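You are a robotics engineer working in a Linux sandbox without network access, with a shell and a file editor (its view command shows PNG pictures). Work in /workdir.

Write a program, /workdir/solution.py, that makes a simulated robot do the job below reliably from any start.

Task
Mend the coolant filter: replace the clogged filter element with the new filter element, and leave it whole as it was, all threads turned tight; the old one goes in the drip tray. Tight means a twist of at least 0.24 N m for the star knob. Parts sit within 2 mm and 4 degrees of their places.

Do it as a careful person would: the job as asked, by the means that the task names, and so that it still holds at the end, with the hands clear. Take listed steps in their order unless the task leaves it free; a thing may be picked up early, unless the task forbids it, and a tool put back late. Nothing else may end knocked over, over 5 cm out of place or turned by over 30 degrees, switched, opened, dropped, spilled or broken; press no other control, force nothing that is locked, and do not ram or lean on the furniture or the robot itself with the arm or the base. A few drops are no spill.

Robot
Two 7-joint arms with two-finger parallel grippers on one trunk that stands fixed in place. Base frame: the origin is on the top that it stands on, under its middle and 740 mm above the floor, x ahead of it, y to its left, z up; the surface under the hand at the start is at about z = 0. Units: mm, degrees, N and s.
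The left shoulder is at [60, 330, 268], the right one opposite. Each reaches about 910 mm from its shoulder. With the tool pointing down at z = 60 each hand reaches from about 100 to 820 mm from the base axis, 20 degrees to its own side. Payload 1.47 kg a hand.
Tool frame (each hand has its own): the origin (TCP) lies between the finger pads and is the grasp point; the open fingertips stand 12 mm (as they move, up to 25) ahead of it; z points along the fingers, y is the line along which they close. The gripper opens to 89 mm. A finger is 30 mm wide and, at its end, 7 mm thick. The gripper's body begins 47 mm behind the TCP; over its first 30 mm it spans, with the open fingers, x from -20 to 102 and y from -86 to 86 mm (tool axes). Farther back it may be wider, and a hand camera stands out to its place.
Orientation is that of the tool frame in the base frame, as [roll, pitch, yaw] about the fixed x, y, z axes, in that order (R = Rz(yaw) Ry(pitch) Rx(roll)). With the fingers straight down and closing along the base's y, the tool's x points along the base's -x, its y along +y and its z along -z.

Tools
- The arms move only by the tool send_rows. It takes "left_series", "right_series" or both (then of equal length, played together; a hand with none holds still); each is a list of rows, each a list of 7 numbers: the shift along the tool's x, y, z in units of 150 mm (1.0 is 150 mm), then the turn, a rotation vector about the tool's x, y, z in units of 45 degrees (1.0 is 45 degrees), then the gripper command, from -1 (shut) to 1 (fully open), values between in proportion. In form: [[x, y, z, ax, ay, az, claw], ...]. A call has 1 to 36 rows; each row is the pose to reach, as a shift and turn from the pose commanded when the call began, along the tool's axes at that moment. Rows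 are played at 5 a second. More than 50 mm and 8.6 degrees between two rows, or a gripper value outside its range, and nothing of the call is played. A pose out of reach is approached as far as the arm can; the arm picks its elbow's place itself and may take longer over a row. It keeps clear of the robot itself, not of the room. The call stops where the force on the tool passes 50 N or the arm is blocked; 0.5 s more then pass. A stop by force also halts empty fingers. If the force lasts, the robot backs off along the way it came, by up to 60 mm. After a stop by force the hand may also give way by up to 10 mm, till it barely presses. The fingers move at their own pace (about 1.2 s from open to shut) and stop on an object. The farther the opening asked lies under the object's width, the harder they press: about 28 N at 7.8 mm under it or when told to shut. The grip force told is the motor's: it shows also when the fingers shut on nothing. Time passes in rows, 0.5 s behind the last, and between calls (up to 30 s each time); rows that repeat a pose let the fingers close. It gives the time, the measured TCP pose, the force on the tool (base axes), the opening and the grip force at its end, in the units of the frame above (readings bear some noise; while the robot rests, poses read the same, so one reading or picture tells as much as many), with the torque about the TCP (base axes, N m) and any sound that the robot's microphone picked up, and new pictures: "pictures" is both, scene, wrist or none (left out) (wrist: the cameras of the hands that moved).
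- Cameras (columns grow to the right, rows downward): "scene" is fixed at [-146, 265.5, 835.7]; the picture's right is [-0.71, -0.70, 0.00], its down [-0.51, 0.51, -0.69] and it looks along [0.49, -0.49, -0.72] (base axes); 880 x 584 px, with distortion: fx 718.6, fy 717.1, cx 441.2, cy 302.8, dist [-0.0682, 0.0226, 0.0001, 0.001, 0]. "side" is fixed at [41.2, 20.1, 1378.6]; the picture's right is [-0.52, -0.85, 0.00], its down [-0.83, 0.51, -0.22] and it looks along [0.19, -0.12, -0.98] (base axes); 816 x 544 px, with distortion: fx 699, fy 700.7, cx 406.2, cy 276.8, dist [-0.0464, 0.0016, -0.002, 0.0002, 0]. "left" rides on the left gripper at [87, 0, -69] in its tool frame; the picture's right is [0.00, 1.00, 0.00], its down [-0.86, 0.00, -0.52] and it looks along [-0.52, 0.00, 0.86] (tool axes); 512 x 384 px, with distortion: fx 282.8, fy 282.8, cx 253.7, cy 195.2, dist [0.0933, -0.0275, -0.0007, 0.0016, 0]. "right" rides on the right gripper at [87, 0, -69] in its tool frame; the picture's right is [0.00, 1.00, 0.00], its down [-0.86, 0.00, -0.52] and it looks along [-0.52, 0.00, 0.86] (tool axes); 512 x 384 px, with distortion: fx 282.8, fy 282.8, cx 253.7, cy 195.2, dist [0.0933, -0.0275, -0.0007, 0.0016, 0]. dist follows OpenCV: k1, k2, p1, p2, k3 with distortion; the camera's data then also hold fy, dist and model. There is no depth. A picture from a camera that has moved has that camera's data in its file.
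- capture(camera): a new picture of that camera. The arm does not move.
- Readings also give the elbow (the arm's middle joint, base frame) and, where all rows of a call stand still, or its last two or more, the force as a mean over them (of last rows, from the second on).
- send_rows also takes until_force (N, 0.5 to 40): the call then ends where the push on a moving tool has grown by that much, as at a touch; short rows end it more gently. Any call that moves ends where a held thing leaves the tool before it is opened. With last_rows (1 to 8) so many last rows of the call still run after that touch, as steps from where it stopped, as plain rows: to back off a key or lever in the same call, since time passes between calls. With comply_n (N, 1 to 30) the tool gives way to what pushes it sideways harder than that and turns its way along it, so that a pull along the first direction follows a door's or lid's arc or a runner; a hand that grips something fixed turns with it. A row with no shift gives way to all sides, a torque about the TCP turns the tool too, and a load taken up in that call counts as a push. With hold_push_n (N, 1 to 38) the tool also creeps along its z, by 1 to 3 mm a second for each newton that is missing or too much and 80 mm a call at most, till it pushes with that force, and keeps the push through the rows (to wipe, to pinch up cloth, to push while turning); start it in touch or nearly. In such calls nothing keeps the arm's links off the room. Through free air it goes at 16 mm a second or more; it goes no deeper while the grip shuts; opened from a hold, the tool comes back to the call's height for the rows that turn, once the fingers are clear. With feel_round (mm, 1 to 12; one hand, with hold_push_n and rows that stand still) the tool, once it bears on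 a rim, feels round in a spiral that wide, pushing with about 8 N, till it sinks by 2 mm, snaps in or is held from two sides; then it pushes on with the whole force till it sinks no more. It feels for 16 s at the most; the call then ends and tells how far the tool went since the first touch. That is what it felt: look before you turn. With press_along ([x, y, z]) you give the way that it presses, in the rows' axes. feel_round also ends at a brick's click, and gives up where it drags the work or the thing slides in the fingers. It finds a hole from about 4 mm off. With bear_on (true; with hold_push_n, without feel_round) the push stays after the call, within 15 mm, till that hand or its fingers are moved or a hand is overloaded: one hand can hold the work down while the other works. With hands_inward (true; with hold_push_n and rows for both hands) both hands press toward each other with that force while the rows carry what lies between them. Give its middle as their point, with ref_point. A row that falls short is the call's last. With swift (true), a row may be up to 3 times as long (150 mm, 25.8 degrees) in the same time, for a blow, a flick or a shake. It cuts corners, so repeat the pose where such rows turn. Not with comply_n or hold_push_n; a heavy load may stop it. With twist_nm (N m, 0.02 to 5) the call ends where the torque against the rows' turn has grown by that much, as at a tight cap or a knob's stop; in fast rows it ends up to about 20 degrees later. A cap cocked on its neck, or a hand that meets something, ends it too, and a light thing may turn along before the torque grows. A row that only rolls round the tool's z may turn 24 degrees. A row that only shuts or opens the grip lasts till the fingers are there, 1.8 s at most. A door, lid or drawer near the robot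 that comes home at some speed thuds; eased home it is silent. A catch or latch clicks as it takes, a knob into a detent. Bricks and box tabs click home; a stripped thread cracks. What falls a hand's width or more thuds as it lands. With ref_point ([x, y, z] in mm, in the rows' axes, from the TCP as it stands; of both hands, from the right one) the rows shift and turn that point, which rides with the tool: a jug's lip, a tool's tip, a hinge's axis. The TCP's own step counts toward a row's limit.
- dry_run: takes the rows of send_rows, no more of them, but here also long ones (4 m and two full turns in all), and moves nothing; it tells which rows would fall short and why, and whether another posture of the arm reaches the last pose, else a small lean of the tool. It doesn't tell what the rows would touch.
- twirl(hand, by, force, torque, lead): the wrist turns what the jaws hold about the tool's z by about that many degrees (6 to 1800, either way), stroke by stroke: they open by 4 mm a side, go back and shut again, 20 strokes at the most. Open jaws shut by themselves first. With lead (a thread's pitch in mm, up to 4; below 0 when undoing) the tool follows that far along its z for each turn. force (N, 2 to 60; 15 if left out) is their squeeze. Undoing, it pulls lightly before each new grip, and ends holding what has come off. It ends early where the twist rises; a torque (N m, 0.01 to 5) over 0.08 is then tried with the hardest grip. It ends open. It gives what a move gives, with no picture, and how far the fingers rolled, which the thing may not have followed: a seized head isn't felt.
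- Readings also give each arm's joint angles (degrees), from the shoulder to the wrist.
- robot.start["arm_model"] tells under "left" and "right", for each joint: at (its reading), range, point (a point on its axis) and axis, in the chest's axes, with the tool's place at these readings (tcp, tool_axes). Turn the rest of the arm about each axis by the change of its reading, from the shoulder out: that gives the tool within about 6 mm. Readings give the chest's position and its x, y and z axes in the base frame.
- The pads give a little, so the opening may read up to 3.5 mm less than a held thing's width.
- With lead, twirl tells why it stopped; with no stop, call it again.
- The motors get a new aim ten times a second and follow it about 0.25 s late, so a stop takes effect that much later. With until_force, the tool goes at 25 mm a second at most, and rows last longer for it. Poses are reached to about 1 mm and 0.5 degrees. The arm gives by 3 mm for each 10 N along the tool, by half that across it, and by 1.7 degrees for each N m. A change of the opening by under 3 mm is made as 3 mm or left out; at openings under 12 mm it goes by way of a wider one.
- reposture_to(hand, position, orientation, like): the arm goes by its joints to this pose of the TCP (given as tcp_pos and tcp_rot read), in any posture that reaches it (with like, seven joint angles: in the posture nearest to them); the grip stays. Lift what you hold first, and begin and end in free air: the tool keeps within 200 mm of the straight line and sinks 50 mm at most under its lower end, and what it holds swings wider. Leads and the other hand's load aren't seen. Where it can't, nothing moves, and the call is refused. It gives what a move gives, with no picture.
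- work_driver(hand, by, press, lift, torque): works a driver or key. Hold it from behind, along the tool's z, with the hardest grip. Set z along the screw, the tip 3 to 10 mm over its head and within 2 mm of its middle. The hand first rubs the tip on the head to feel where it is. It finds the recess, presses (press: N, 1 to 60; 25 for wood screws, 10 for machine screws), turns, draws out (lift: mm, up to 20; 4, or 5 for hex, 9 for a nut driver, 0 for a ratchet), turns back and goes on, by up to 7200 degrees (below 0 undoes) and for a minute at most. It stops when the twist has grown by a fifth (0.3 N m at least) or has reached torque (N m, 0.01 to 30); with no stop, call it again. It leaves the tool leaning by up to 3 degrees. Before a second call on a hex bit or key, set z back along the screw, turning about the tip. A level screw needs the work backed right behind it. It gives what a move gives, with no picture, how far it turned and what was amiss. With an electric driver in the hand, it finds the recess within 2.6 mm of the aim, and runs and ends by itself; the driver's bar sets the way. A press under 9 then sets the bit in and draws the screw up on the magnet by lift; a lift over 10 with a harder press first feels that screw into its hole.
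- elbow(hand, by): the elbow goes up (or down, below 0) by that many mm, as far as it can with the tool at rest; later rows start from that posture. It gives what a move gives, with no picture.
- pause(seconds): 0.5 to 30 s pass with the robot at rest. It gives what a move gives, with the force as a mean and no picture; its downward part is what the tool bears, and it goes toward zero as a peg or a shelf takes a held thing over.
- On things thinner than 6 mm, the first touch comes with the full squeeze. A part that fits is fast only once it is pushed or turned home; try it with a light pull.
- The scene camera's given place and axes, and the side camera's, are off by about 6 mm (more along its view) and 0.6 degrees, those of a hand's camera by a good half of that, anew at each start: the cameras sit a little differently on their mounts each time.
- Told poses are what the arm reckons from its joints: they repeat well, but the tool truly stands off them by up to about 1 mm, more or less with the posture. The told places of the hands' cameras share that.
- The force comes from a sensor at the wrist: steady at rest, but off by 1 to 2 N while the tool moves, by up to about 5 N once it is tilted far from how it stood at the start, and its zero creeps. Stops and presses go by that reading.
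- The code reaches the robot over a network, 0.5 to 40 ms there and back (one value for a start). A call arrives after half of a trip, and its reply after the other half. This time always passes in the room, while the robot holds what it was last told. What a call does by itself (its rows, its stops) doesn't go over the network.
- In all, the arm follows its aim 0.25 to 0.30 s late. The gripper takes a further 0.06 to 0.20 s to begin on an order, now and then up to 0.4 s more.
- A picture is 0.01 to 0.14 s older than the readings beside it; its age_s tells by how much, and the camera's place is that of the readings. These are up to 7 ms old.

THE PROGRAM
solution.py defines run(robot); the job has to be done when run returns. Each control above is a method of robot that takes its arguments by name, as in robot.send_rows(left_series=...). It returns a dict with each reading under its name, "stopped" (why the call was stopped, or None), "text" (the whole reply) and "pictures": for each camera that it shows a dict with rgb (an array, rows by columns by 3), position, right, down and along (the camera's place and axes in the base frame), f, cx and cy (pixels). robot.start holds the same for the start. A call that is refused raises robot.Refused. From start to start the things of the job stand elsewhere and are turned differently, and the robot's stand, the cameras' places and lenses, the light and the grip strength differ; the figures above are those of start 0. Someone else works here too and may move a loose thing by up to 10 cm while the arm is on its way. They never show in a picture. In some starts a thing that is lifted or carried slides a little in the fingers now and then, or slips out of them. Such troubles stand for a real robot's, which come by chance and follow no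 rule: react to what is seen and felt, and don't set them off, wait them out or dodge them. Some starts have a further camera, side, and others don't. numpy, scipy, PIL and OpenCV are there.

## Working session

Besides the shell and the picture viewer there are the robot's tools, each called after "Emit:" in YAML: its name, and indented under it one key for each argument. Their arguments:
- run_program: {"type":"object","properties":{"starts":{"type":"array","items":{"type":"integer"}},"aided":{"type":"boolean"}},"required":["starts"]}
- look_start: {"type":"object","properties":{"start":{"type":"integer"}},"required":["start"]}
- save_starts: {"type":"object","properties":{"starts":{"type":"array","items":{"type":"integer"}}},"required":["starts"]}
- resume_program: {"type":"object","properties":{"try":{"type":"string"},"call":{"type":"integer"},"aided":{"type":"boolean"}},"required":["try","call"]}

Start 0 reads:
time_s: 0.0
left_tcp_pos: [391.4, -1.4, 404.8]
left_tcp_rot: [-180.0, 0.0, 179.9]
left_wrist_force: [0.1, 0.1, 0.1]
left_torque: [0.0, 0.01, 0.0]
left_opening: 88.7
left_grasp_force: 0.0
left_joint angles: [37.9, 0.2, 7.1, 87.6, 0.0, 92.3, -135.1]
left_elbow: [98.0, 291.9, 561.0]
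right_tcp_pos: [295.7, -410.2, 394.9]
right_tcp_rot: [180.0, 0.0, -179.8]
right_wrist_force: [-0.2, -0.1, -0.1]
right_torque: [0.02, -0.02, 0.0]
right_opening: 88.7
right_grasp_force: 0.2
right_joint angles: [-52.3, -45.6, 18.1, 124.0, 13.0, 99.9, 142.6]
right_elbow: [-34.1, -181.9, 509.1]
chest position: [0.1, 0.1, 268.1]
chest axes: [[1.0, -0.0004, 0.0], [0.0004, 1.0, 0.0], [0.0, 0.0, 1.0]]
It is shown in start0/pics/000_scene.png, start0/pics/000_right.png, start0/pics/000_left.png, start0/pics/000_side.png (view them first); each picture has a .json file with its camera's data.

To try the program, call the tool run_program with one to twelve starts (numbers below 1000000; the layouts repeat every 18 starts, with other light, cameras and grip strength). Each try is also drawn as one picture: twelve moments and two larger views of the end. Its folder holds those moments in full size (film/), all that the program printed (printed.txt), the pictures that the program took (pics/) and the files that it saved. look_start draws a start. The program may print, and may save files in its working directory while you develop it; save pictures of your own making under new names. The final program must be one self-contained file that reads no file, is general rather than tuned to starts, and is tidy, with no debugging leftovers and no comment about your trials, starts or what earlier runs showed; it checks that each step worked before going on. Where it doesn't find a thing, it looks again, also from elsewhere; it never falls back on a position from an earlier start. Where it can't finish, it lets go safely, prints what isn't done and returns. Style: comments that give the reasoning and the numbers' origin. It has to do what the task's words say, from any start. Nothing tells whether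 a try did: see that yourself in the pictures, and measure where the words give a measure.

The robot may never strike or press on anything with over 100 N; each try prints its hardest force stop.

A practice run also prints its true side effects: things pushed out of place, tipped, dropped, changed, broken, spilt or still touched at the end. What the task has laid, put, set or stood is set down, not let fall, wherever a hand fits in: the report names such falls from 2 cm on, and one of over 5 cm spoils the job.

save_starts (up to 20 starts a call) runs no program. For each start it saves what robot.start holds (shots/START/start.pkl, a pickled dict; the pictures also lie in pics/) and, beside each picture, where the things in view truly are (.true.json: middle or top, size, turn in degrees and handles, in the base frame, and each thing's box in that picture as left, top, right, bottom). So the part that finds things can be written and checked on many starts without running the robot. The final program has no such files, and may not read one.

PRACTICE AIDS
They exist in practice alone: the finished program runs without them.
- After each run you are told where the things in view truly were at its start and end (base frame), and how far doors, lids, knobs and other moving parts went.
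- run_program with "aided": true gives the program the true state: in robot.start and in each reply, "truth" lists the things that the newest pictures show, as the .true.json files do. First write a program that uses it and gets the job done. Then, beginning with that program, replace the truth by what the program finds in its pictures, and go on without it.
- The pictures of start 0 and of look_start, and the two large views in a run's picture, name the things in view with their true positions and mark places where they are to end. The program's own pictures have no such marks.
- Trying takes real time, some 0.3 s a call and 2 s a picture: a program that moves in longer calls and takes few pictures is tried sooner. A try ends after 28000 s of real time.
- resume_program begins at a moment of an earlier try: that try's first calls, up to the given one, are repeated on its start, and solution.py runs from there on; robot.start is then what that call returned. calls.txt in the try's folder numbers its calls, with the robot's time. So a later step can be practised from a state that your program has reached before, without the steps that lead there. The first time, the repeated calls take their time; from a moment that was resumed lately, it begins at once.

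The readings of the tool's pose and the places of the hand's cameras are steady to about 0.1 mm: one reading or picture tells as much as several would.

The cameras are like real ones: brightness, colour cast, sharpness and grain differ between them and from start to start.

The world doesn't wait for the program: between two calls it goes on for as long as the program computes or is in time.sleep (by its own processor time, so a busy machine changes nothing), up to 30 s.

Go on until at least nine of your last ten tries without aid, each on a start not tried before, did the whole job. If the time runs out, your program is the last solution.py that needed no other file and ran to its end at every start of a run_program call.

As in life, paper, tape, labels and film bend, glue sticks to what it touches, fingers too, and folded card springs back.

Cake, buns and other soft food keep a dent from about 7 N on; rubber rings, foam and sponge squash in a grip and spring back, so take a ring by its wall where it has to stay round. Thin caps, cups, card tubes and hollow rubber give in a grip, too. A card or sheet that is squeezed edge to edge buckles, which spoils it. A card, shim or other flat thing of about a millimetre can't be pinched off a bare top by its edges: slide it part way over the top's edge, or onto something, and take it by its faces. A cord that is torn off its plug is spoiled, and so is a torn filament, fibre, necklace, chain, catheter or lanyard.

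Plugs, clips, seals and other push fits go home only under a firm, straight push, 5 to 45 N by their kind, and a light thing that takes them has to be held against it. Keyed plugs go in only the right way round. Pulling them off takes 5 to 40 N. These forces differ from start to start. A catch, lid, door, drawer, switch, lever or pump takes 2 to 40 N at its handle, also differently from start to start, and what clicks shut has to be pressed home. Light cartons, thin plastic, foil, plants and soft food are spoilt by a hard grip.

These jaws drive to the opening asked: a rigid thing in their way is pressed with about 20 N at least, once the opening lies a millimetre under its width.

```bash
cd /workdir && ls -laR . | head -50 && cat start0/pics/*.json && nproc && free -g && python3 -c "import cv2, scipy, numpy; print(cv2.__version__, scipy.__version__, numpy.__version__)"
```

```text
.:
total 16
drwxr-xr-x  4 agent agent 4096 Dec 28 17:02 .
drwxr-xr-x 22 root  root  4096 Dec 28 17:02 ..
drwxr-xr-x  2 agent agent 4096 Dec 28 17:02 pics
drwxr-xr-x  3 agent agent 4096 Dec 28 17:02 start0

./pics:
total 8
drwxr-xr-x 2 agent agent 4096 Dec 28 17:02 .
drwxr-xr-x 4 agent agent 4096 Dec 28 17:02 ..

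./start0:
total 12
drwxr-xr-x 3 agent agent 4096 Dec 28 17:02 .
drwxr-xr-x 4 agent agent 4096 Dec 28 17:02 ..
drwxr-xr-x 2 agent agent 4096 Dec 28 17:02 pics

./start0/pics:
total 1740
drwxr-xr-x 2 agent agent   4096 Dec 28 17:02 .
drwxr-xr-x 3 agent agent   4096 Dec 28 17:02 ..
-rw-r--r-- 1 agent agent    270 Jan  1  1970 000_left.json
-rw-r--r-- 1 agent agent 239817 Jan  1  1970 000_left.png
-rw-r--r-- 1 agent agent    273 Jan  1  1970 000_right.json
-rw-r--r-- 1 agent agent 250954 Jan  1  1970 000_right.png
-rw-r--r-- 1 agent agent    273 Jan  1  1970 000_scene.json
-rw-r--r-- 1 agent agent 692131 Jan  1  1970 000_scene.png
-rw-r--r-- 1 agent agent    273 Jan  1  1970 000_side.json
-rw-r--r-- 1 agent agent 566527 Jan  1  1970 000_side.png
{"position": [305.9, -1.1, 472.1], "right": [0.0017, 1.0, -0.0014], "down": [0.8559, -0.0007, 0.517], "along": [0.517, -0.0021, -0.8559], "f": 282.8, "cx": 253.7, "cy": 195.2, "fy": 282.8, "dist": [0.0933, -0.0275, -0.0007, 0.0016, 0], "model": "radial", "age_s": 0.041}{"position": [210.4, -410.0, 464.2], "right": [-0.0026, 1.0, -0.0014], "down": [0.8561, 0.0029, 0.5169], "along": [0.5169, 0.0001, -0.8561], "f": 282.8, "cx": 253.7, "cy": 195.2, "fy": 282.8, "dist": [0.0933, -0.0275, -0.0007, 0.0016, 0], "model": "radial", "age_s": 0.047}{"position": [-146.0, 265.5, 835.7], "right": [-0.7136, -0.7005, 0.0], "down": [-0.5051, 0.5145, -0.6929], "along": [0.4854, -0.4945, -0.721], "f": 718.6, "cx": 441.2, "cy": 302.8, "fy": 717.1, "dist": [-0.0682, 0.0226, 0.0001, 0.001, 0], "model": "radial", "age_s": 0.047}{"position": [41.2, 20.1, 1378.6], "right": [-0.5245, -0.8514, 0.0], "down": [-0.8305, 0.5116, -0.2203], "along": [0.1876, -0.1156, -0.9754], "f": 699.0, "cx": 406.2, "cy": 276.8, "fy": 700.7, "dist": [-0.0464, 0.0016, -0.002, 0.0002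, 0], "model": "radial", "age_s": 0.081}2
               total        used        free      shared  buff/cache   available
Mem:               3           0           3           0           0           3
Swap:              0           0           0
4.12.0 1.16.1 2.3.5
```

View /workdir/start0/pics/000_scene.png

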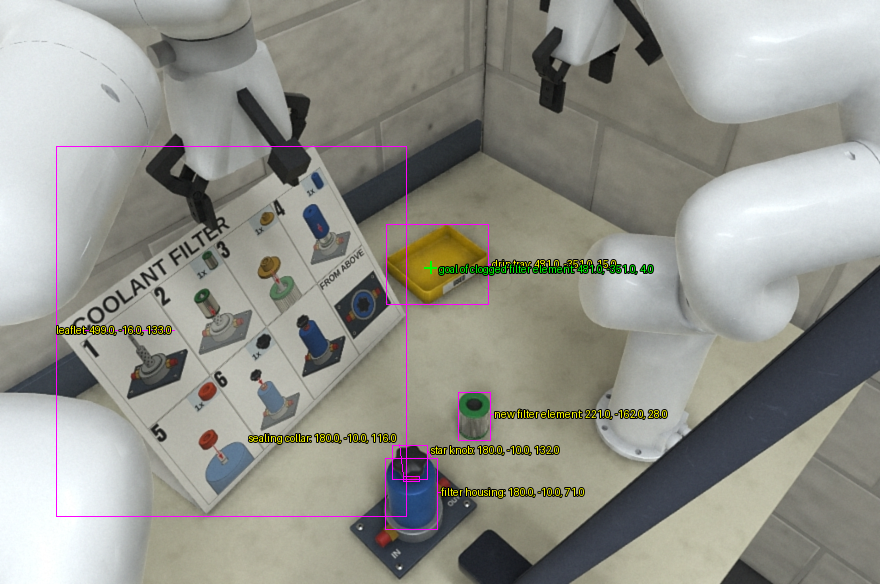

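View /workdir/start0/pics/000_side.png

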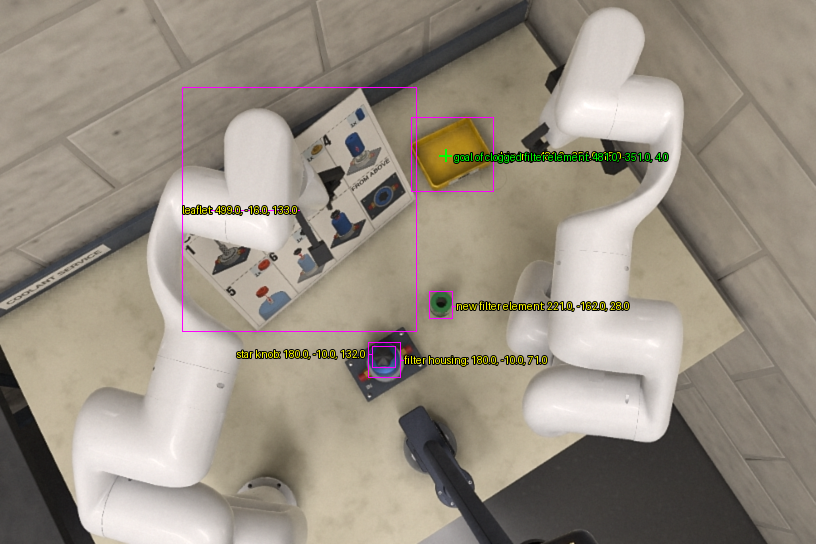

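View /workdir/start0/pics/000_left.png

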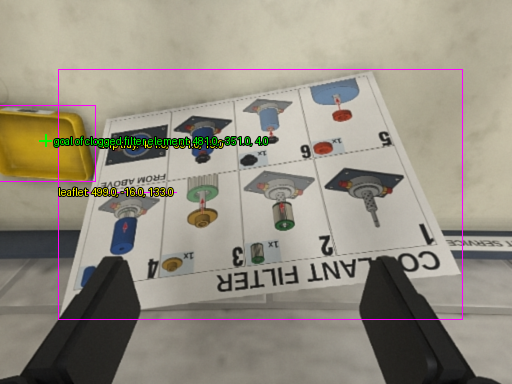

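View /workdir/start0/pics/000_right.png

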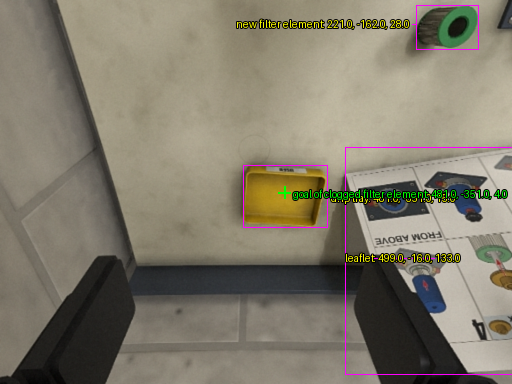

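Emit:
save_starts:
  starts: [0,1,2,3,4,5,6,7,8,9,10,11,12,13,14,15,16,17]

```text
shots/0: start.pkl, pics/000_scene.true.json, pics/000_right.true.json, pics/000_left.true.json, pics/000_side.true.json
shots/1: start.pkl, pics/000_scene.true.json, pics/000_right.true.json, pics/000_left.true.json, pics/000_side.true.json
shots/2: start.pkl, pics/000_scene.true.json, pics/000_right.true.json, pics/000_left.true.json, pics/000_side.true.json
shots/3: start.pkl, pics/000_scene.true.json, pics/000_right.true.json, pics/000_left.true.json, pics/000_side.true.json
shots/4: start.pkl, pics/000_scene.true.json, pics/000_right.true.json, pics/000_left.true.json, pics/000_side.true.json
shots/5: start.pkl, pics/000_scene.true.json, pics/000_right.true.json, pics/000_left.true.json, pics/000_side.true.json
shots/6: start.pkl, pics/000_scene.true.json, pics/000_right.true.json, pics/000_left.true.json, pics/000_side.true.json
shots/7: start.pkl, pics/000_scene.true.json, pics/000_right.true.json, pics/000_left.true.json, pics/000_side.true.json
shots/8: start.pkl, pics/000_scene.true.json, pics/000_right.true.json, pics/000_left.true.json, pics/000_side.true.json
shots/9: start.pkl, pics/000_scene.true.json, pics/000_right.true.json, pics/000_left.true.json, pics/000_side.true.json
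shots/10: start.pkl, pics/000_scene.true.json, pics/000_right.true.json, pics/000_left.true.json, pics/000_side.true.json
shots/11: start.pkl, pics/000_scene.true.json, pics/000_right.true.json, pics/000_left.true.json, pics/000_side.true.json
shots/12: start.pkl, pics/000_scene.true.json, pics/000_right.true.json, pics/000_left.true.json, pics/000_side.true.json
shots/13: start.pkl, pics/000_scene.true.json, pics/000_right.true.json, pics/000_left.true.json, pics/000_side.true.json
shots/14: start.pkl, pics/000_scene.true.json, pics/000_right.true.json, pics/000_left.true.json, pics/000_side.true.json
shots/15: start.pkl, pics/000_scene.true.json, pics/000_right.true.json, pics/000_left.true.json, pics/000_side.true.json
shots/16: start.pkl, pics/000_scene.true.json, pics/000_right.true.json, pics/000_left.true.json, pics/000_side.true.json
shots/17: start.pkl, pics/000_scene.true.json, pics/000_right.true.json, pics/000_left.true.json, pics/000_side.true.json
```

```bash
cd /workdir && ls shots/0 shots/0/pics && cat shots/0/pics/000_scene.true.json && echo && python3 -c "
import pickle
d=pickle.load(open('shots/0/start.pkl','rb'))
for k,v in d.items():
    if k=='pictures':
        for c,p in v.items(): print(c,{a:(b if a!='rgb' else b.shape) for a,b in p.items()})
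    else: print(k,':',v)
"
```

```text
shots/0:
pics
start.pkl

shots/0/pics:
000_left.json
000_left.png
000_left.true.json
000_right.json
000_right.png
000_right.true.json
000_scene.json
000_scene.png
000_scene.true.json
000_side.json
000_side.png
000_side.true.json
{"time_s": 0.0, "things": [{"name": "new filter element", "centre": [221.0, -162.0, 28.0], "size": [42.0, 42.0, 56.0], "yaw": 152.0, "tilt": 0, "foot_top_z": [0.0, 56.0], "box": [458, 392, 490, 440]}, {"name": "filter housing", "centre": [180.0, -10.0, 71.0], "size": [58.0, 58.0, 82.0], "yaw": -90.0, "tilt": 0, "foot_top_z": [30.0, 112.0], "box": [385, 458, 437, 529]}, {"name": "sealing collar", "centre": [180.0, -10.0, 116.0], "size": [22.0, 22.0, 9.0], "yaw": -90.0, "tilt": 0, "foot_top_z": [112.0, 121.0], "box": [403, 476, 419, 481]}, {"name": "star knob", "centre": [180.0, -10.0, 132.0], "size": [35.0, 40.0, 22.0], "yaw": -90.0, "tilt": 0, "foot_top_z": [121.0, 143.0], "box": [392, 445, 427, 479]}, {"name": "tray", "top": [481.0, -351.0, 4.0], "size": [134.0, 104.0], "yaw": -94.0}, {"name": "leaflet", "centre": [499.0, -16.0, 133.0], "size": [420.0, 193.0, 265.0], "yaw": -80.0, "tilt": 0, "foot_top_z": [0.0, 265.0], "box": [56, 146, 406, 516]}, {"name": "drip tray", "centre": [481.0, -351.0, 15.0], "size": [140.0, 110.0, 30.0], "yaw": -94.0, "tilt": 0, "foot_top_z": [0.0, 30.0], "box": [386, 224, 488, 304]}]}
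stopped : None
text : time_s: 0.0
left_tcp_pos: [391.4, -1.4, 404.8]
left_tcp_rot: [-180.0, 0.0, 179.9]
left_wrist_force: [0.1, 0.1, 0.1]
left_torque: [0.0, 0.01, 0.0]
left_opening: 88.7
left_grasp_force: 0.0
left_joint angles: [37.9, 0.2, 7.1, 87.6, 0.0, 92.3, -135.1]
left_elbow: [98.0, 291.9, 561.0]
right_tcp_pos: [295.7, -410.2, 394.9]
right_tcp_rot: [180.0, 0.0, -179.8]
right_wrist_force: [-0.2, -0.1, -0.1]
right_torque: [0.02, -0.02, 0.0]
right_opening: 88.7
right_grasp_force: 0.2
right_joint angles: [-52.3, -45.6, 18.1, 124.0, 13.0, 99.9, 142.6]
right_elbow: [-34.1, -181.9, 509.1]
chest position: [0.1, 0.1, 268.1]
chest axes: [[1.0, -0.0004, 0.0], [0.0004, 1.0, 0.0], [0.0, 0.0, 1.0]]
time_s : 0.0
left_tcp_pos : [391.4, -1.4, 404.8]
left_tcp_rot : [-180.0, 0.0, 179.9]
left_wrist_force : [0.1, 0.1, 0.1]
left_torque : [0.0, 0.01, 0.0]
left_opening : 88.7
left_grasp_force : 0.0
left_joint angles : [37.9, 0.2, 7.1, 87.6, 0.0, 92.3, -135.1]
left_elbow : [98.0, 291.9, 561.0]
right_tcp_pos : [295.7, -410.2, 394.9]
right_tcp_rot : [180.0, 0.0, -179.8]
right_wrist_force : [-0.2, -0.1, -0.1]
right_torque : [0.02, -0.02, 0.0]
right_opening : 88.7
right_grasp_force : 0.2
right_joint angles : [-52.3, -45.6, 18.1, 124.0, 13.0, 99.9, 142.6]
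right_elbow : [-34.1, -181.9, 509.1]
chest position : [0.1, 0.1, 268.1]
chest axes : [[1.0, -0.0004, 0.0], [0.0004, 1.0, 0.0], [0.0, 0.0, 1.0]]
scene {'position': array([-146. ,  265.5,  835.7]), 'right': array([-0.7136, -0.7005,  0.    ]), 'down': array([-0.5051,  0.5145, -0.6929]), 'along': array([ 0.4854, -0.4945, -0.721 ]), 'f': 718.6, 'cx': 441.2, 'cy': 302.8, 'fy': 717.1, 'dist': array([-0.0682,  0.0226,  0.0001,  0.001 ,  0.    ]), 'model': 'radial', 'age_s': 0.047, 'rgb': (584, 880, 3)}
right {'position': array([ 210.4, -410. ,  464.2]), 'right': array([-0.0026,  1.    , -0.0014]), 'down': array([0.8561, 0.0029, 0.5169]), 'along': array([ 5.169e-01,  1.000e-04, -8.561e-01]), 'f': 282.8, 'cx': 253.7, 'cy': 195.2, 'fy': 282.8, 'dist': array([ 0.0933, -0.0275, -0.0007,  0.0016,  0.    ]), 'model': 'radial', 'age_s': 0.047, 'rgb': (384, 512, 3)}
left {'position': array([305.9,  -1.1, 472.1]), 'right': array([ 0.0017,  1.    , -0.0014]), 'down': array([ 8.559e-01, -7.000e-04,  5.170e-01]), 'along': array([ 0.517 , -0.0021, -0.8559]), 'f': 282.8, 'cx': 253.7, 'cy': 195.2, 'fy': 282.8, 'dist': array([ 0.0933, -0.0275, -0.0007,  0.0016,  0.    ]), 'model': 'radial', 'age_s': 0.041, 'rgb': (384, 512, 3)}
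side {'position': array([  41.2,   20.1, 1378.6]), 'right': array([-0.5245, -0.8514,  0.    ]), 'down': array([-0.8305,  0.5116, -0.2203]), 'along': array([ 0.1876, -0.1156, -0.9754]), 'f': 699.0, 'cx': 406.2, 'cy': 276.8, 'fy': 700.7, 'dist': array([-0.0464,  0.0016, -0.002 ,  0.0002,  0.    ]), 'model': 'radial', 'age_s': 0.081, 'rgb': (544, 816, 3)}
arm_model : {'left': {'at': [37.9, 0.18, 7.09, 87.6, -0.02, 92.26, -135.06], 'range': [[-175.0, 175.0], [-116.0, 118.0], [-175.0, 175.0], [-3.0, 181.0], [-175.0, 175.0], [-95.0, 178.0], [-175.0, 175.0]], 'point': [[60.0, 330.0, 0.0], [60.0, 330.0, 0.0], [60.7, 329.4, 293.0], [97.8, 292.3, 292.9], [337.8, 52.5, 383.6], [337.8, 52.5, 383.6], [391.5, -1.2, 286.6]], 'axis': [[0.0, 0.0, -1.0], [0.6143, 0.7891, 0.0], [-0.0024, 0.0019, -1.0], [0.707, 0.7073, -0.0004], [-0.7067, 0.7064, -0.0388], [0.707, 0.7073, 0.0], [0.0004, -0.0004, 1.0]], 'slides': [False, False, False, False, False, False, False], 'tcp': [391.4, -1.1, 136.8], 'tool_axes': [[-1.0, 0.0009, 0.0004], [0.0009, 1.0, 0.0004], [-0.0004, 0.0004, -1.0]]}, 'right': {'at': [-52.33, -45.59, 18.09, 124.03, 13.02, 99.9, 142.63], 'range': [[-175.0, 175.0], [-116.0, 118.0], [-175.0, 175.0], [-3.0, 181.0], [-175.0, 175.0], [-95.0, 178.0], [-175.0, 175.0]], 'point': [[60.0, -330.0, 0.0], [60.0, -330.0, 0.0], [-67.9, -164.3, 205.1], [-33.7, -182.0, 240.7], [235.4, -364.2, 373.8], [235.4, -364.2, 373.8], [295.9, -410.1, 276.7]], 'axis': [[0.0, 0.0, 1.0], [0.7916, 0.6111, 0.0], [-0.4365, 0.5655, 0.6997], [0.6196, 0.7529, -0.2219], [0.7849, -0.5955, 0.1713], [0.6044, 0.7967, 0.0001], [-0.0005, 0.0005, -1.0]], 'slides': [False, False, False, False, False, False, False], 'tcp': [295.8, -410.0, 126.9], 'tool_axes': [[-1.0, -0.0032, 0.0005], [-0.0032, 1.0, 0.0005], [-0.0005, 0.0005, -1.0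]]}}
```

```bash
cd /workdir && python3 -c "
import pickle,json,glob
for s in range(18):
    d=pickle.load(open(f'shots/{s}/start.pkl','rb'))
    print('START',s,list(d['pictures']), 'L',d['left_tcp_pos'],d['left_tcp_rot'],'R',d['right_tcp_pos'],d['right_tcp_rot'], d['pictures']['scene']['position'])
    seen={}
    for f in glob.glob(f'shots/{s}/pics/*.true.json'):
        t=json.load(open(f))
        t=t if isinstance(t,list) else t.get('things',t)
        for o in t:
            seen[o['name']]={k:v for k,v in o.items() if k not in('name','box')}
    for k,v in seen.items(): print('   ',k,v)
"
```

```text
START 0 ['scene', 'right', 'left', 'side'] L [391.4, -1.4, 404.8] [-180.0, 0.0, 179.9] R [295.7, -410.2, 394.9] [180.0, 0.0, -179.8] [-146.   265.5  835.7]
    new filter element {'centre': [221.0, -162.0, 28.0], 'size': [42.0, 42.0, 56.0], 'yaw': 152.0, 'tilt': 0, 'foot_top_z': [0.0, 56.0]}
    filter housing {'centre': [180.0, -10.0, 71.0], 'size': [58.0, 58.0, 82.0], 'yaw': -90.0, 'tilt': 0, 'foot_top_z': [30.0, 112.0]}
    sealing collar {'centre': [180.0, -10.0, 116.0], 'size': [22.0, 22.0, 9.0], 'yaw': -90.0, 'tilt': 0, 'foot_top_z': [112.0, 121.0]}
    star knob {'centre': [180.0, -10.0, 132.0], 'size': [35.0, 40.0, 22.0], 'yaw': -90.0, 'tilt': 0, 'foot_top_z': [121.0, 143.0]}
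    tray {'top': [481.0, -351.0, 4.0], 'size': [134.0, 104.0], 'yaw': -94.0}
    leaflet {'centre': [499.0, -16.0, 133.0], 'size': [420.0, 193.0, 265.0], 'yaw': -80.0, 'tilt': 0, 'foot_top_z': [0.0, 265.0]}
    drip tray {'centre': [481.0, -351.0, 15.0], 'size': [140.0, 110.0, 30.0], 'yaw': -94.0, 'tilt': 0, 'foot_top_z': [0.0, 30.0]}
START 1 ['scene', 'right', 'left', 'side'] L [349.6, 175.9, 427.0] [-180.0, 0.0, 179.9] R [371.2, -123.6, 321.1] [179.9, 0.0, -180.0] [-96.2   6.5 781.5]
    new filter element {'centre': [152.0, 147.0, 28.0], 'size': [42.0, 42.0, 56.0], 'yaw': 66.0, 'tilt': 0, 'foot_top_z': [0.0, 56.0]}
    filter housing {'centre': [230.0, 140.0, 71.0], 'size': [58.0, 58.0, 82.0], 'yaw': -90.0, 'tilt': 0, 'foot_top_z': [30.0, 112.0]}
    star knob {'centre': [230.0, 140.0, 132.0], 'size': [35.0, 40.0, 22.0], 'yaw': -90.0, 'tilt': 0, 'foot_top_z': [121.0, 143.0]}
    tray {'top': [457.0, -250.0, 4.0], 'size': [134.0, 104.0], 'yaw': -90.0}
    drip tray {'centre': [457.0, -250.0, 15.0], 'size': [140.0, 110.0, 30.0], 'yaw': -90.0, 'tilt': 0, 'foot_top_z': [0.0, 30.0]}
    leaflet {'centre': [475.0, 221.0, 133.0], 'size': [420.0, 193.0, 265.0], 'yaw': -81.0, 'tilt': 0, 'foot_top_z': [0.0, 265.0]}
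START 2 ['scene', 'right', 'left', 'side'] L [352.9, 168.3, 332.5] [-180.0, 0.0, -180.0] R [366.0, -139.6, 327.0] [-179.9, -0.1, -180.0] [-265.4  591.6 1187.3]
    new filter element {'centre': [366.0, 119.0, 28.0], 'size': [42.0, 42.0, 56.0], 'yaw': -142.0, 'tilt': 0, 'foot_top_z': [0.0, 56.0]}
    filter housing {'centre': [230.0, 140.0, 71.0], 'size': [58.0, 58.0, 82.0], 'yaw': -90.0, 'tilt': 0, 'foot_top_z': [30.0, 112.0]}
    star knob {'centre': [230.0, 140.0, 132.0], 'size': [35.0, 40.0, 22.0], 'yaw': -90.0, 'tilt': 0, 'foot_top_z': [121.0, 143.0]}
    tray {'top': [446.0, -247.0, 4.0], 'size': [134.0, 104.0], 'yaw': -102.0}
    leaflet {'centre': [549.0, 216.0, 133.0], 'size': [420.0, 193.0, 265.0], 'yaw': -91.0, 'tilt': 0, 'foot_top_z': [0.0, 265.0]}
    drip tray {'centre': [446.0, -247.0, 15.0], 'size': [140.0, 110.0, 30.0], 'yaw': -102.0, 'tilt': 0, 'foot_top_z': [0.0, 30.0]}
START 3 ['scene', 'right', 'left', 'side'] L [353.4, 168.7, 336.6] [180.0, 0.0, 179.9] R [371.7, -123.0, 367.6] [180.0, -0.1, 179.9] [105.9 746.5 639.8]
    new filter element {'centre': [327.0, 100.0, 28.0], 'size': [42.0, 42.0, 56.0], 'yaw': 120.0, 'tilt': 0, 'foot_top_z': [0.0, 56.0]}
    filter housing {'centre': [230.0, 140.0, 71.0], 'size': [58.0, 58.0, 82.0], 'yaw': -90.0, 'tilt': 0, 'foot_top_z': [30.0, 112.0]}
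    sealing collar {'centre': [230.0, 140.0, 116.0], 'size': [22.0, 22.0, 9.0], 'yaw': -90.0, 'tilt': 0, 'foot_top_z': [112.0, 121.0]}
    star knob {'centre': [230.0, 140.0, 132.0], 'size': [35.0, 40.0, 22.0], 'yaw': -90.0, 'tilt': 0, 'foot_top_z': [121.0, 143.0]}
    tray {'top': [612.0, -201.0, 4.0], 'size': [134.0, 104.0], 'yaw': -74.0}
    leaflet {'centre': [559.0, 139.0, 133.0], 'size': [420.0, 193.0, 265.0], 'yaw': -103.0, 'tilt': 0, 'foot_top_z': [0.0, 265.0]}
    drip tray {'centre': [612.0, -201.0, 15.0], 'size': [140.0, 110.0, 30.0], 'yaw': -74.0, 'tilt': 0, 'foot_top_z': [0.0, 30.0]}
START 4 ['scene', 'right', 'left', 'side'] L [379.8, 265.3, 344.9] [-180.0, 0.1, 180.0] R [380.9, -90.8, 319.6] [180.0, 0.0, 179.9] [-90.4  -0.8 786.5]
    new filter element {'centre': [337.0, 109.0, 28.0], 'size': [42.0, 42.0, 56.0], 'yaw': -145.0, 'tilt': 0, 'foot_top_z': [0.0, 56.0]}
    filter housing {'centre': [180.0, 190.0, 71.0], 'size': [58.0, 58.0, 82.0], 'yaw': -90.0, 'tilt': 0, 'foot_top_z': [30.0, 112.0]}
    star knob {'centre': [180.0, 190.0, 132.0], 'size': [35.0, 40.0, 22.0], 'yaw': -90.0, 'tilt': 0, 'foot_top_z': [121.0, 143.0]}
    tray {'top': [444.0, -237.0, 4.0], 'size': [134.0, 104.0], 'yaw': -93.0}
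    leaflet {'centre': [516.0, 246.0, 133.0], 'size': [420.0, 193.0, 265.0], 'yaw': -86.0, 'tilt': 0, 'foot_top_z': [0.0, 265.0]}
    drip tray {'centre': [444.0, -237.0, 15.0], 'size': [140.0, 110.0, 30.0], 'yaw': -93.0, 'tilt': 0, 'foot_top_z': [0.0, 30.0]}
START 5 ['scene', 'right', 'left', 'side'] L [394.5, 242.2, 342.1] [179.9, 0.1, -180.0] R [374.0, -117.1, 403.9] [-180.0, -0.1, -180.0] [-15.3 561.4 739.6]
    new filter element {'centre': [229.0, 2.0, 28.0], 'size': [42.0, 42.0, 56.0], 'yaw': 141.0, 'tilt': 0, 'foot_top_z': [0.0, 56.0]}
    filter housing {'centre': [230.0, 140.0, 71.0], 'size': [58.0, 58.0, 82.0], 'yaw': -90.0, 'tilt': 0, 'foot_top_z': [30.0, 112.0]}
    sealing collar {'centre': [230.0, 140.0, 116.0], 'size': [22.0, 22.0, 9.0], 'yaw': -90.0, 'tilt': 0, 'foot_top_z': [112.0, 121.0]}
    star knob {'centre': [230.0, 140.0, 132.0], 'size': [35.0, 40.0, 22.0], 'yaw': -90.0, 'tilt': 0, 'foot_top_z': [121.0, 143.0]}
    tray {'top': [449.0, -217.0, 4.0], 'size': [134.0, 104.0], 'yaw': -121.0}
    leaflet {'centre': [493.0, 123.0, 133.0], 'size': [420.0, 193.0, 265.0], 'yaw': -90.0, 'tilt': 0, 'foot_top_z': [0.0, 265.0]}
    drip tray {'centre': [449.0, -217.0, 15.0], 'size': [140.0, 110.0, 30.0], 'yaw': -121.0, 'tilt': 0, 'foot_top_z': [0.0, 30.0]}
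START 6 ['scene', 'right', 'left', 'side'] L [384.2, -77.9, 326.7] [180.0, 0.1, 179.9] R [317.1, -443.4, 398.2] [180.0, -0.1, 179.9] [-352.7  260.   673.4]
    new filter element {'centre': [148.0, -184.0, 28.0], 'size': [42.0, 42.0, 56.0], 'yaw': 83.0, 'tilt': 0, 'foot_top_z': [0.0, 56.0]}
    filter housing {'centre': [180.0, -60.0, 71.0], 'size': [58.0, 58.0, 82.0], 'yaw': -90.0, 'tilt': 0, 'foot_top_z': [30.0, 112.0]}
    sealing collar {'centre': [180.0, -60.0, 116.0], 'size': [22.0, 22.0, 9.0], 'yaw': -90.0, 'tilt': 0, 'foot_top_z': [112.0, 121.0]}
    star knob {'centre': [180.0, -60.0, 132.0], 'size': [35.0, 40.0, 22.0], 'yaw': -90.0, 'tilt': 0, 'foot_top_z': [121.0, 143.0]}
    tray {'top': [379.0, -391.0, 4.0], 'size': [134.0, 104.0], 'yaw': -125.0}
    leaflet {'centre': [499.0, -43.0, 133.0], 'size': [420.0, 193.0, 265.0], 'yaw': -82.0, 'tilt': 0, 'foot_top_z': [0.0, 265.0]}
    drip tray {'centre': [379.0, -391.0, 15.0], 'size': [140.0, 110.0, 30.0], 'yaw': -125.0, 'tilt': 0, 'foot_top_z': [0.0, 30.0]}
START 7 ['scene', 'right', 'left', 'side'] L [356.7, 162.1, 340.5] [-179.9, 0.0, -179.9] R [377.1, -106.4, 404.1] [180.0, 0.0, 179.9] [-290.4 -173.   800.7]
    new filter element {'centre': [222.0, -70.0, 28.0], 'size': [42.0, 42.0, 56.0], 'yaw': 30.0, 'tilt': 0, 'foot_top_z': [0.0, 56.0]}
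    filter housing {'centre': [230.0, 140.0, 71.0], 'size': [58.0, 58.0, 82.0], 'yaw': -90.0, 'tilt': 0, 'foot_top_z': [30.0, 112.0]}
    sealing collar {'centre': [230.0, 140.0, 116.0], 'size': [22.0, 22.0, 9.0], 'yaw': -90.0, 'tilt': 0, 'foot_top_z': [112.0, 121.0]}
    star knob {'centre': [230.0, 140.0, 132.0], 'size': [35.0, 40.0, 22.0], 'yaw': -90.0, 'tilt': 0, 'foot_top_z': [121.0, 143.0]}
    tray {'top': [469.0, -108.0, 4.0], 'size': [134.0, 104.0], 'yaw': -104.0}
    leaflet {'centre': [445.0, 278.0, 133.0], 'size': [420.0, 193.0, 265.0], 'yaw': -106.0, 'tilt': 0, 'foot_top_z': [0.0, 265.0]}
    drip tray {'centre': [469.0, -108.0, 15.0], 'size': [140.0, 110.0, 30.0], 'yaw': -104.0, 'tilt': 0, 'foot_top_z': [0.0, 30.0]}
START 8 ['scene', 'right', 'left', 'side'] L [388.2, -51.6, 298.0] [-180.0, 0.0, 180.0] R [296.9, -443.5, 397.5] [179.9, -0.1, 179.8] [-105.7  290.1  615.5]
    new filter element {'centre': [290.0, -309.0, 28.0], 'size': [42.0, 42.0, 56.0], 'yaw': -116.0, 'tilt': 0, 'foot_top_z': [0.0, 56.0]}
    filter housing {'centre': [347.0, -233.0, 71.0], 'size': [58.0, 58.0, 82.0], 'yaw': -45.0, 'tilt': 0, 'foot_top_z': [30.0, 112.0]}
    sealing collar {'centre': [347.0, -233.0, 116.0], 'size': [22.0, 22.0, 9.0], 'yaw': -45.0, 'tilt': 0, 'foot_top_z': [112.0, 121.0]}
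    star knob {'centre': [347.0, -233.0, 132.0], 'size': [35.0, 40.0, 22.0], 'yaw': -45.0, 'tilt': 0, 'foot_top_z': [121.0, 143.0]}
    tray {'top': [524.0, -274.0, 4.0], 'size': [134.0, 104.0], 'yaw': -67.0}
    leaflet {'centre': [576.0, 0.0, 133.0], 'size': [420.0, 193.0, 265.0], 'yaw': -48.0, 'tilt': 0, 'foot_top_z': [0.0, 265.0]}
    drip tray {'centre': [524.0, -274.0, 15.0], 'size': [140.0, 110.0, 30.0], 'yaw': -67.0, 'tilt': 0, 'foot_top_z': [0.0, 30.0]}
START 9 ['scene', 'right', 'left', 'side'] L [462.2, -5.0, 356.7] [179.9, 0.0, 179.9] R [380.6, -470.1, 320.5] [180.0, 0.0, -179.9] [259.9 612.8 718.7]
    new filter element {'centre': [100.0, -136.0, 28.0], 'size': [42.0, 42.0, 56.0], 'yaw': 125.0, 'tilt': 0, 'foot_top_z': [0.0, 56.0]}
    filter housing {'centre': [180.0, -10.0, 71.0], 'size': [58.0, 58.0, 82.0], 'yaw': -90.0, 'tilt': 0, 'foot_top_z': [30.0, 112.0]}
    sealing collar {'centre': [180.0, -10.0, 116.0], 'size': [22.0, 22.0, 9.0], 'yaw': -90.0, 'tilt': 0, 'foot_top_z': [112.0, 121.0]}
    star knob {'centre': [180.0, -10.0, 132.0], 'size': [35.0, 40.0, 22.0], 'yaw': -90.0, 'tilt': 0, 'foot_top_z': [121.0, 143.0]}
    tray {'top': [459.0, -401.0, 4.0], 'size': [134.0, 104.0], 'yaw': -66.0}
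    leaflet {'centre': [522.0, 75.0, 133.0], 'size': [420.0, 193.0, 265.0], 'yaw': -87.0, 'tilt': 0, 'foot_top_z': [0.0, 265.0]}
    drip tray {'centre': [459.0, -401.0, 15.0], 'size': [140.0, 110.0, 30.0], 'yaw': -66.0, 'tilt': 0, 'foot_top_z': [0.0, 30.0]}
START 10 ['scene', 'right', 'left', 'side'] L [390.2, -33.0, 328.5] [-180.0, 0.0, -180.0] R [427.8, -508.8, 324.7] [-179.9, -0.1, -179.9] [-232.4  218.3 1035. ]
    new filter element {'centre': [523.0, -256.0, 28.0], 'size': [42.0, 42.0, 56.0], 'yaw': 141.0, 'tilt': 0, 'foot_top_z': [0.0, 56.0]}
    filter housing {'centre': [347.0, -233.0, 71.0], 'size': [58.0, 58.0, 82.0], 'yaw': -45.0, 'tilt': 0, 'foot_top_z': [30.0, 112.0]}
    sealing collar {'centre': [347.0, -233.0, 116.0], 'size': [22.0, 22.0, 9.0], 'yaw': -45.0, 'tilt': 0, 'foot_top_z': [112.0, 121.0]}
    star knob {'centre': [347.0, -233.0, 132.0], 'size': [35.0, 40.0, 22.0], 'yaw': -45.0, 'tilt': 0, 'foot_top_z': [121.0, 143.0]}
    tray {'top': [770.0, -332.0, 4.0], 'size': [134.0, 104.0], 'yaw': -39.0}
    leaflet {'centre': [611.0, -6.0, 133.0], 'size': [420.0, 193.0, 265.0], 'yaw': -49.0, 'tilt': 0, 'foot_top_z': [0.0, 265.0]}
START 11 ['scene', 'right', 'left', 'side'] L [315.9, -53.9, 370.9] [-180.0, 0.0, 180.0] R [399.9, -472.9, 349.0] [-180.0, 0.0, 180.0] [-270.2  368.4  682.3]
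    new filter element {'centre': [220.0, -236.0, 28.0], 'size': [42.0, 42.0, 56.0], 'yaw': 160.0, 'tilt': 0, 'foot_top_z': [0.0, 56.0]}
    filter housing {'centre': [180.0, -110.0, 71.0], 'size': [58.0, 58.0, 82.0], 'yaw': -90.0, 'tilt': 0, 'foot_top_z': [30.0, 112.0]}
    sealing collar {'centre': [180.0, -110.0, 116.0], 'size': [22.0, 22.0, 9.0], 'yaw': -90.0, 'tilt': 0, 'foot_top_z': [112.0, 121.0]}
    star knob {'centre': [180.0, -110.0, 132.0], 'size': [35.0, 40.0, 22.0], 'yaw': -90.0, 'tilt': 0, 'foot_top_z': [121.0, 143.0]}
    tray {'top': [377.0, -464.0, 4.0], 'size': [134.0, 104.0], 'yaw': -88.0}
    drip tray {'centre': [377.0, -464.0, 15.0], 'size': [140.0, 110.0, 30.0], 'yaw': -88.0, 'tilt': 0, 'foot_top_z': [0.0, 30.0]}
    leaflet {'centre': [535.0, -81.0, 133.0], 'size': [420.0, 193.0, 265.0], 'yaw': -97.0, 'tilt': 0, 'foot_top_z': [0.0, 265.0]}
START 12 ['scene', 'right', 'left', 'side'] L [391.0, 15.9, 427.2] [179.9, 0.0, 179.9] R [346.7, -306.3, 367.8] [179.9, -0.1, 179.9] [-89.1 -14.4 789.4]
    new filter element {'centre': [236.0, -122.0, 28.0], 'size': [42.0, 42.0, 56.0], 'yaw': -60.0, 'tilt': 0, 'foot_top_z': [0.0, 56.0]}
    filter housing {'centre': [230.0, 40.0, 71.0], 'size': [58.0, 58.0, 82.0], 'yaw': -90.0, 'tilt': 0, 'foot_top_z': [30.0, 112.0]}
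    star knob {'centre': [230.0, 40.0, 132.0], 'size': [35.0, 40.0, 22.0], 'yaw': -90.0, 'tilt': 0, 'foot_top_z': [121.0, 143.0]}
    tray {'top': [549.0, -333.0, 4.0], 'size': [134.0, 104.0], 'yaw': -119.0}
    leaflet {'centre': [483.0, 60.0, 133.0], 'size': [420.0, 193.0, 265.0], 'yaw': -85.0, 'tilt': 0, 'foot_top_z': [0.0, 265.0]}
    drip tray {'centre': [549.0, -333.0, 15.0], 'size': [140.0, 110.0, 30.0], 'yaw': -119.0, 'tilt': 0, 'foot_top_z': [0.0, 30.0]}
START 13 ['scene', 'right', 'left', 'side'] L [398.7, 355.3, 330.7] [-180.0, 0.1, -179.9] R [391.5, -10.6, 415.0] [-180.0, 0.0, 179.9] [-207.1  509.6  844.9]
    new filter element {'centre': [222.0, 52.0, 28.0], 'size': [42.0, 42.0, 56.0], 'yaw': 164.0, 'tilt': 0, 'foot_top_z': [0.0, 56.0]}
    filter housing {'centre': [130.0, 140.0, 71.0], 'size': [58.0, 58.0, 82.0], 'yaw': -90.0, 'tilt': 0, 'foot_top_z': [30.0, 112.0]}
    sealing collar {'centre': [130.0, 140.0, 116.0], 'size': [22.0, 22.0, 9.0], 'yaw': -90.0, 'tilt': 0, 'foot_top_z': [112.0, 121.0]}
    star knob {'centre': [130.0, 140.0, 132.0], 'size': [35.0, 40.0, 22.0], 'yaw': -90.0, 'tilt': 0, 'foot_top_z': [121.0, 143.0]}
    tray {'top': [170.0, -114.0, 4.0], 'size': [134.0, 104.0], 'yaw': 116.0}
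    leaflet {'centre': [502.0, 93.0, 133.0], 'size': [420.0, 193.0, 265.0], 'yaw': -88.0, 'tilt': 0, 'foot_top_z': [0.0, 265.0]}
START 14 ['scene', 'right', 'left', 'side'] L [357.9, 159.2, 382.7] [180.0, 0.0, 180.0] R [326.1, -330.3, 357.3] [-179.9, 0.0, 179.9] [289.  808.1 698.3]
    new filter element {'centre': [132.0, -69.0, 28.0], 'size': [42.0, 42.0, 56.0], 'yaw': 150.0, 'tilt': 0, 'foot_top_z': [0.0, 56.0]}
    filter housing {'centre': [80.0, 190.0, 71.0], 'size': [58.0, 58.0, 82.0], 'yaw': -90.0, 'tilt': 0, 'foot_top_z': [30.0, 112.0]}
    sealing collar {'centre': [80.0, 190.0, 116.0], 'size': [22.0, 22.0, 9.0], 'yaw': -90.0, 'tilt': 0, 'foot_top_z': [112.0, 121.0]}
    star knob {'centre': [80.0, 190.0, 132.0], 'size': [35.0, 40.0, 22.0], 'yaw': -90.0, 'tilt': 0, 'foot_top_z': [121.0, 143.0]}
    tray {'top': [270.0, -286.0, 4.0], 'size': [134.0, 104.0], 'yaw': -69.0}
    leaflet {'centre': [314.0, 316.0, 133.0], 'size': [420.0, 193.0, 265.0], 'yaw': -87.0, 'tilt': 0, 'foot_top_z': [0.0, 265.0]}
    drip tray {'centre': [270.0, -286.0, 15.0], 'size': [140.0, 110.0, 30.0], 'yaw': -69.0, 'tilt': 0, 'foot_top_z': [0.0, 30.0]}
START 15 ['scene', 'right', 'left', 'side'] L [390.7, 19.2, 410.4] [-180.0, 0.0, 179.9] R [341.0, -313.7, 393.2] [179.8, 0.1, 179.7] [ -72.7 -401.2  911.7]
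    new filter element {'centre': [200.0, -134.0, 28.0], 'size': [42.0, 42.0, 56.0], 'yaw': -22.0, 'tilt': 0, 'foot_top_z': [0.0, 56.0]}
    filter housing {'centre': [180.0, -10.0, 71.0], 'size': [58.0, 58.0, 82.0], 'yaw': -90.0, 'tilt': 0, 'foot_top_z': [30.0, 112.0]}
    sealing collar {'centre': [180.0, -10.0, 116.0], 'size': [22.0, 22.0, 9.0], 'yaw': -90.0, 'tilt': 0, 'foot_top_z': [112.0, 121.0]}
    star knob {'centre': [180.0, -10.0, 132.0], 'size': [35.0, 40.0, 22.0], 'yaw': -90.0, 'tilt': 0, 'foot_top_z': [121.0, 143.0]}
    tray {'top': [472.0, -241.0, 4.0], 'size': [134.0, 104.0], 'yaw': -136.0}
    leaflet {'centre': [491.0, 124.0, 133.0], 'size': [420.0, 193.0, 265.0], 'yaw': -86.0, 'tilt': 0, 'foot_top_z': [0.0, 265.0]}
    drip tray {'centre': [472.0, -241.0, 15.0], 'size': [140.0, 110.0, 30.0], 'yaw': -136.0, 'tilt': 0, 'foot_top_z': [0.0, 30.0]}
START 16 ['scene', 'right', 'left', 'side'] L [462.2, 19.1, 367.0] [180.0, 0.0, 180.0] R [370.9, -425.4, 396.1] [179.9, 0.0, 179.9] [-261.4  342.4  793.5]
    new filter element {'centre': [210.0, -85.0, 28.0], 'size': [42.0, 42.0, 56.0], 'yaw': -175.0, 'tilt': 0, 'foot_top_z': [0.0, 56.0]}
    filter housing {'centre': [180.0, 40.0, 71.0], 'size': [58.0, 58.0, 82.0], 'yaw': -90.0, 'tilt': 0, 'foot_top_z': [30.0, 112.0]}
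    sealing collar {'centre': [180.0, 40.0, 116.0], 'size': [22.0, 22.0, 9.0], 'yaw': -90.0, 'tilt': 0, 'foot_top_z': [112.0, 121.0]}
    star knob {'centre': [180.0, 40.0, 132.0], 'size': [35.0, 40.0, 22.0], 'yaw': -90.0, 'tilt': 0, 'foot_top_z': [121.0, 143.0]}
    tray {'top': [396.0, -367.0, 4.0], 'size': [134.0, 104.0], 'yaw': -67.0}
    leaflet {'centre': [482.0, 87.0, 133.0], 'size': [420.0, 193.0, 265.0], 'yaw': -86.0, 'tilt': 0, 'foot_top_z': [0.0, 265.0]}
    drip tray {'centre': [396.0, -367.0, 15.0], 'size': [140.0, 110.0, 30.0], 'yaw': -67.0, 'tilt': 0, 'foot_top_z': [0.0, 30.0]}
START 17 ['scene', 'right', 'left', 'side'] L [315.8, -55.5, 399.3] [179.9, 0.0, -180.0] R [409.1, -493.6, 319.3] [180.0, 0.1, -180.0] [-563.6  -22.4  918.6]
    new filter element {'centre': [230.0, -129.0, 28.0], 'size': [42.0, 42.0, 56.0], 'yaw': 137.0, 'tilt': 0, 'foot_top_z': [0.0, 56.0]}
    filter housing {'centre': [276.0, -233.0, 71.0], 'size': [58.0, 58.0, 82.0], 'yaw': -45.0, 'tilt': 0, 'foot_top_z': [30.0, 112.0]}
    sealing collar {'centre': [276.0, -233.0, 116.0], 'size': [22.0, 22.0, 9.0], 'yaw': -45.0, 'tilt': 0, 'foot_top_z': [112.0, 121.0]}
    star knob {'centre': [276.0, -233.0, 132.0], 'size': [35.0, 40.0, 22.0], 'yaw': -45.0, 'tilt': 0, 'foot_top_z': [121.0, 143.0]}
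    tray {'top': [735.0, -401.0, 4.0], 'size': [134.0, 104.0], 'yaw': -47.0}
    leaflet {'centre': [412.0, -35.0, 133.0], 'size': [420.0, 193.0, 265.0], 'yaw': -41.0, 'tilt': 0, 'foot_top_z': [0.0, 265.0]}
```

```bash
cd /workdir && mkdir -p v && cat > montage.py <<'E'
import cv2,numpy as np,sys
def montage(ims,cols,w,labels=None):
    out=[]
    h=int(w*ims[0].shape[0]/ims[0].shape[1])
    for i,im in enumerate(ims):
        t=cv2.resize(im,(w,h),interpolation=cv2.INTER_AREA if im.shape[1]>w else cv2.INTER_CUBIC)
        if labels: cv2.putText(t,str(labels[i]),(5,20),0,0.6,(0,0,255),2)
        out.append(t)
    while len(out)%cols: out.append(np.zeros_like(out[0]))
    return np.vstack([np.hstack(out[i:i+cols]) for i in range(0,len(out),cols)])
if __name__=='__main__':
    out,cols,w=sys.argv[1],int(sys.argv[2]),int(sys.argv[3])
    fs=sys.argv[4:]
    cv2.imwrite(out,montage([cv2.imread(f) for f in fs],cols,w,[f.split('/')[-1][:-4] if 'shots' not in f else f.split('/')[1] for f in fs]))
E
python3 montage.py v/sc1.png 3 640 $(for i in 0 1 2 3 4 5 6 7 8; do echo shots/$i/pics/000_scene.png; done)
python3 montage.py v/sc2.png 3 640 $(for i in 9 10 11 12 13 14 15 16 17; do echo shots/$i/pics/000_scene.png; done)
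python3 montage.py v/sd1.png 3 640 $(for i in 0 1 2 3 4 5 6 7 8; do echo shots/$i/pics/000_side.png; done)
python3 montage.py v/sd2.png 3 640 $(for i in 9 10 11 12 13 14 15 16 17; do echo shots/$i/pics/000_side.png; done)
python3 -c "
import cv2
im=cv2.imread('shots/0/pics/000_scene.png')
cv2.imwrite('v/leaf.png',cv2.resize(im[140:584,50:520],None,fx=3,fy=3,interpolation=cv2.INTER_CUBIC))"
```

```text
(no output)
```

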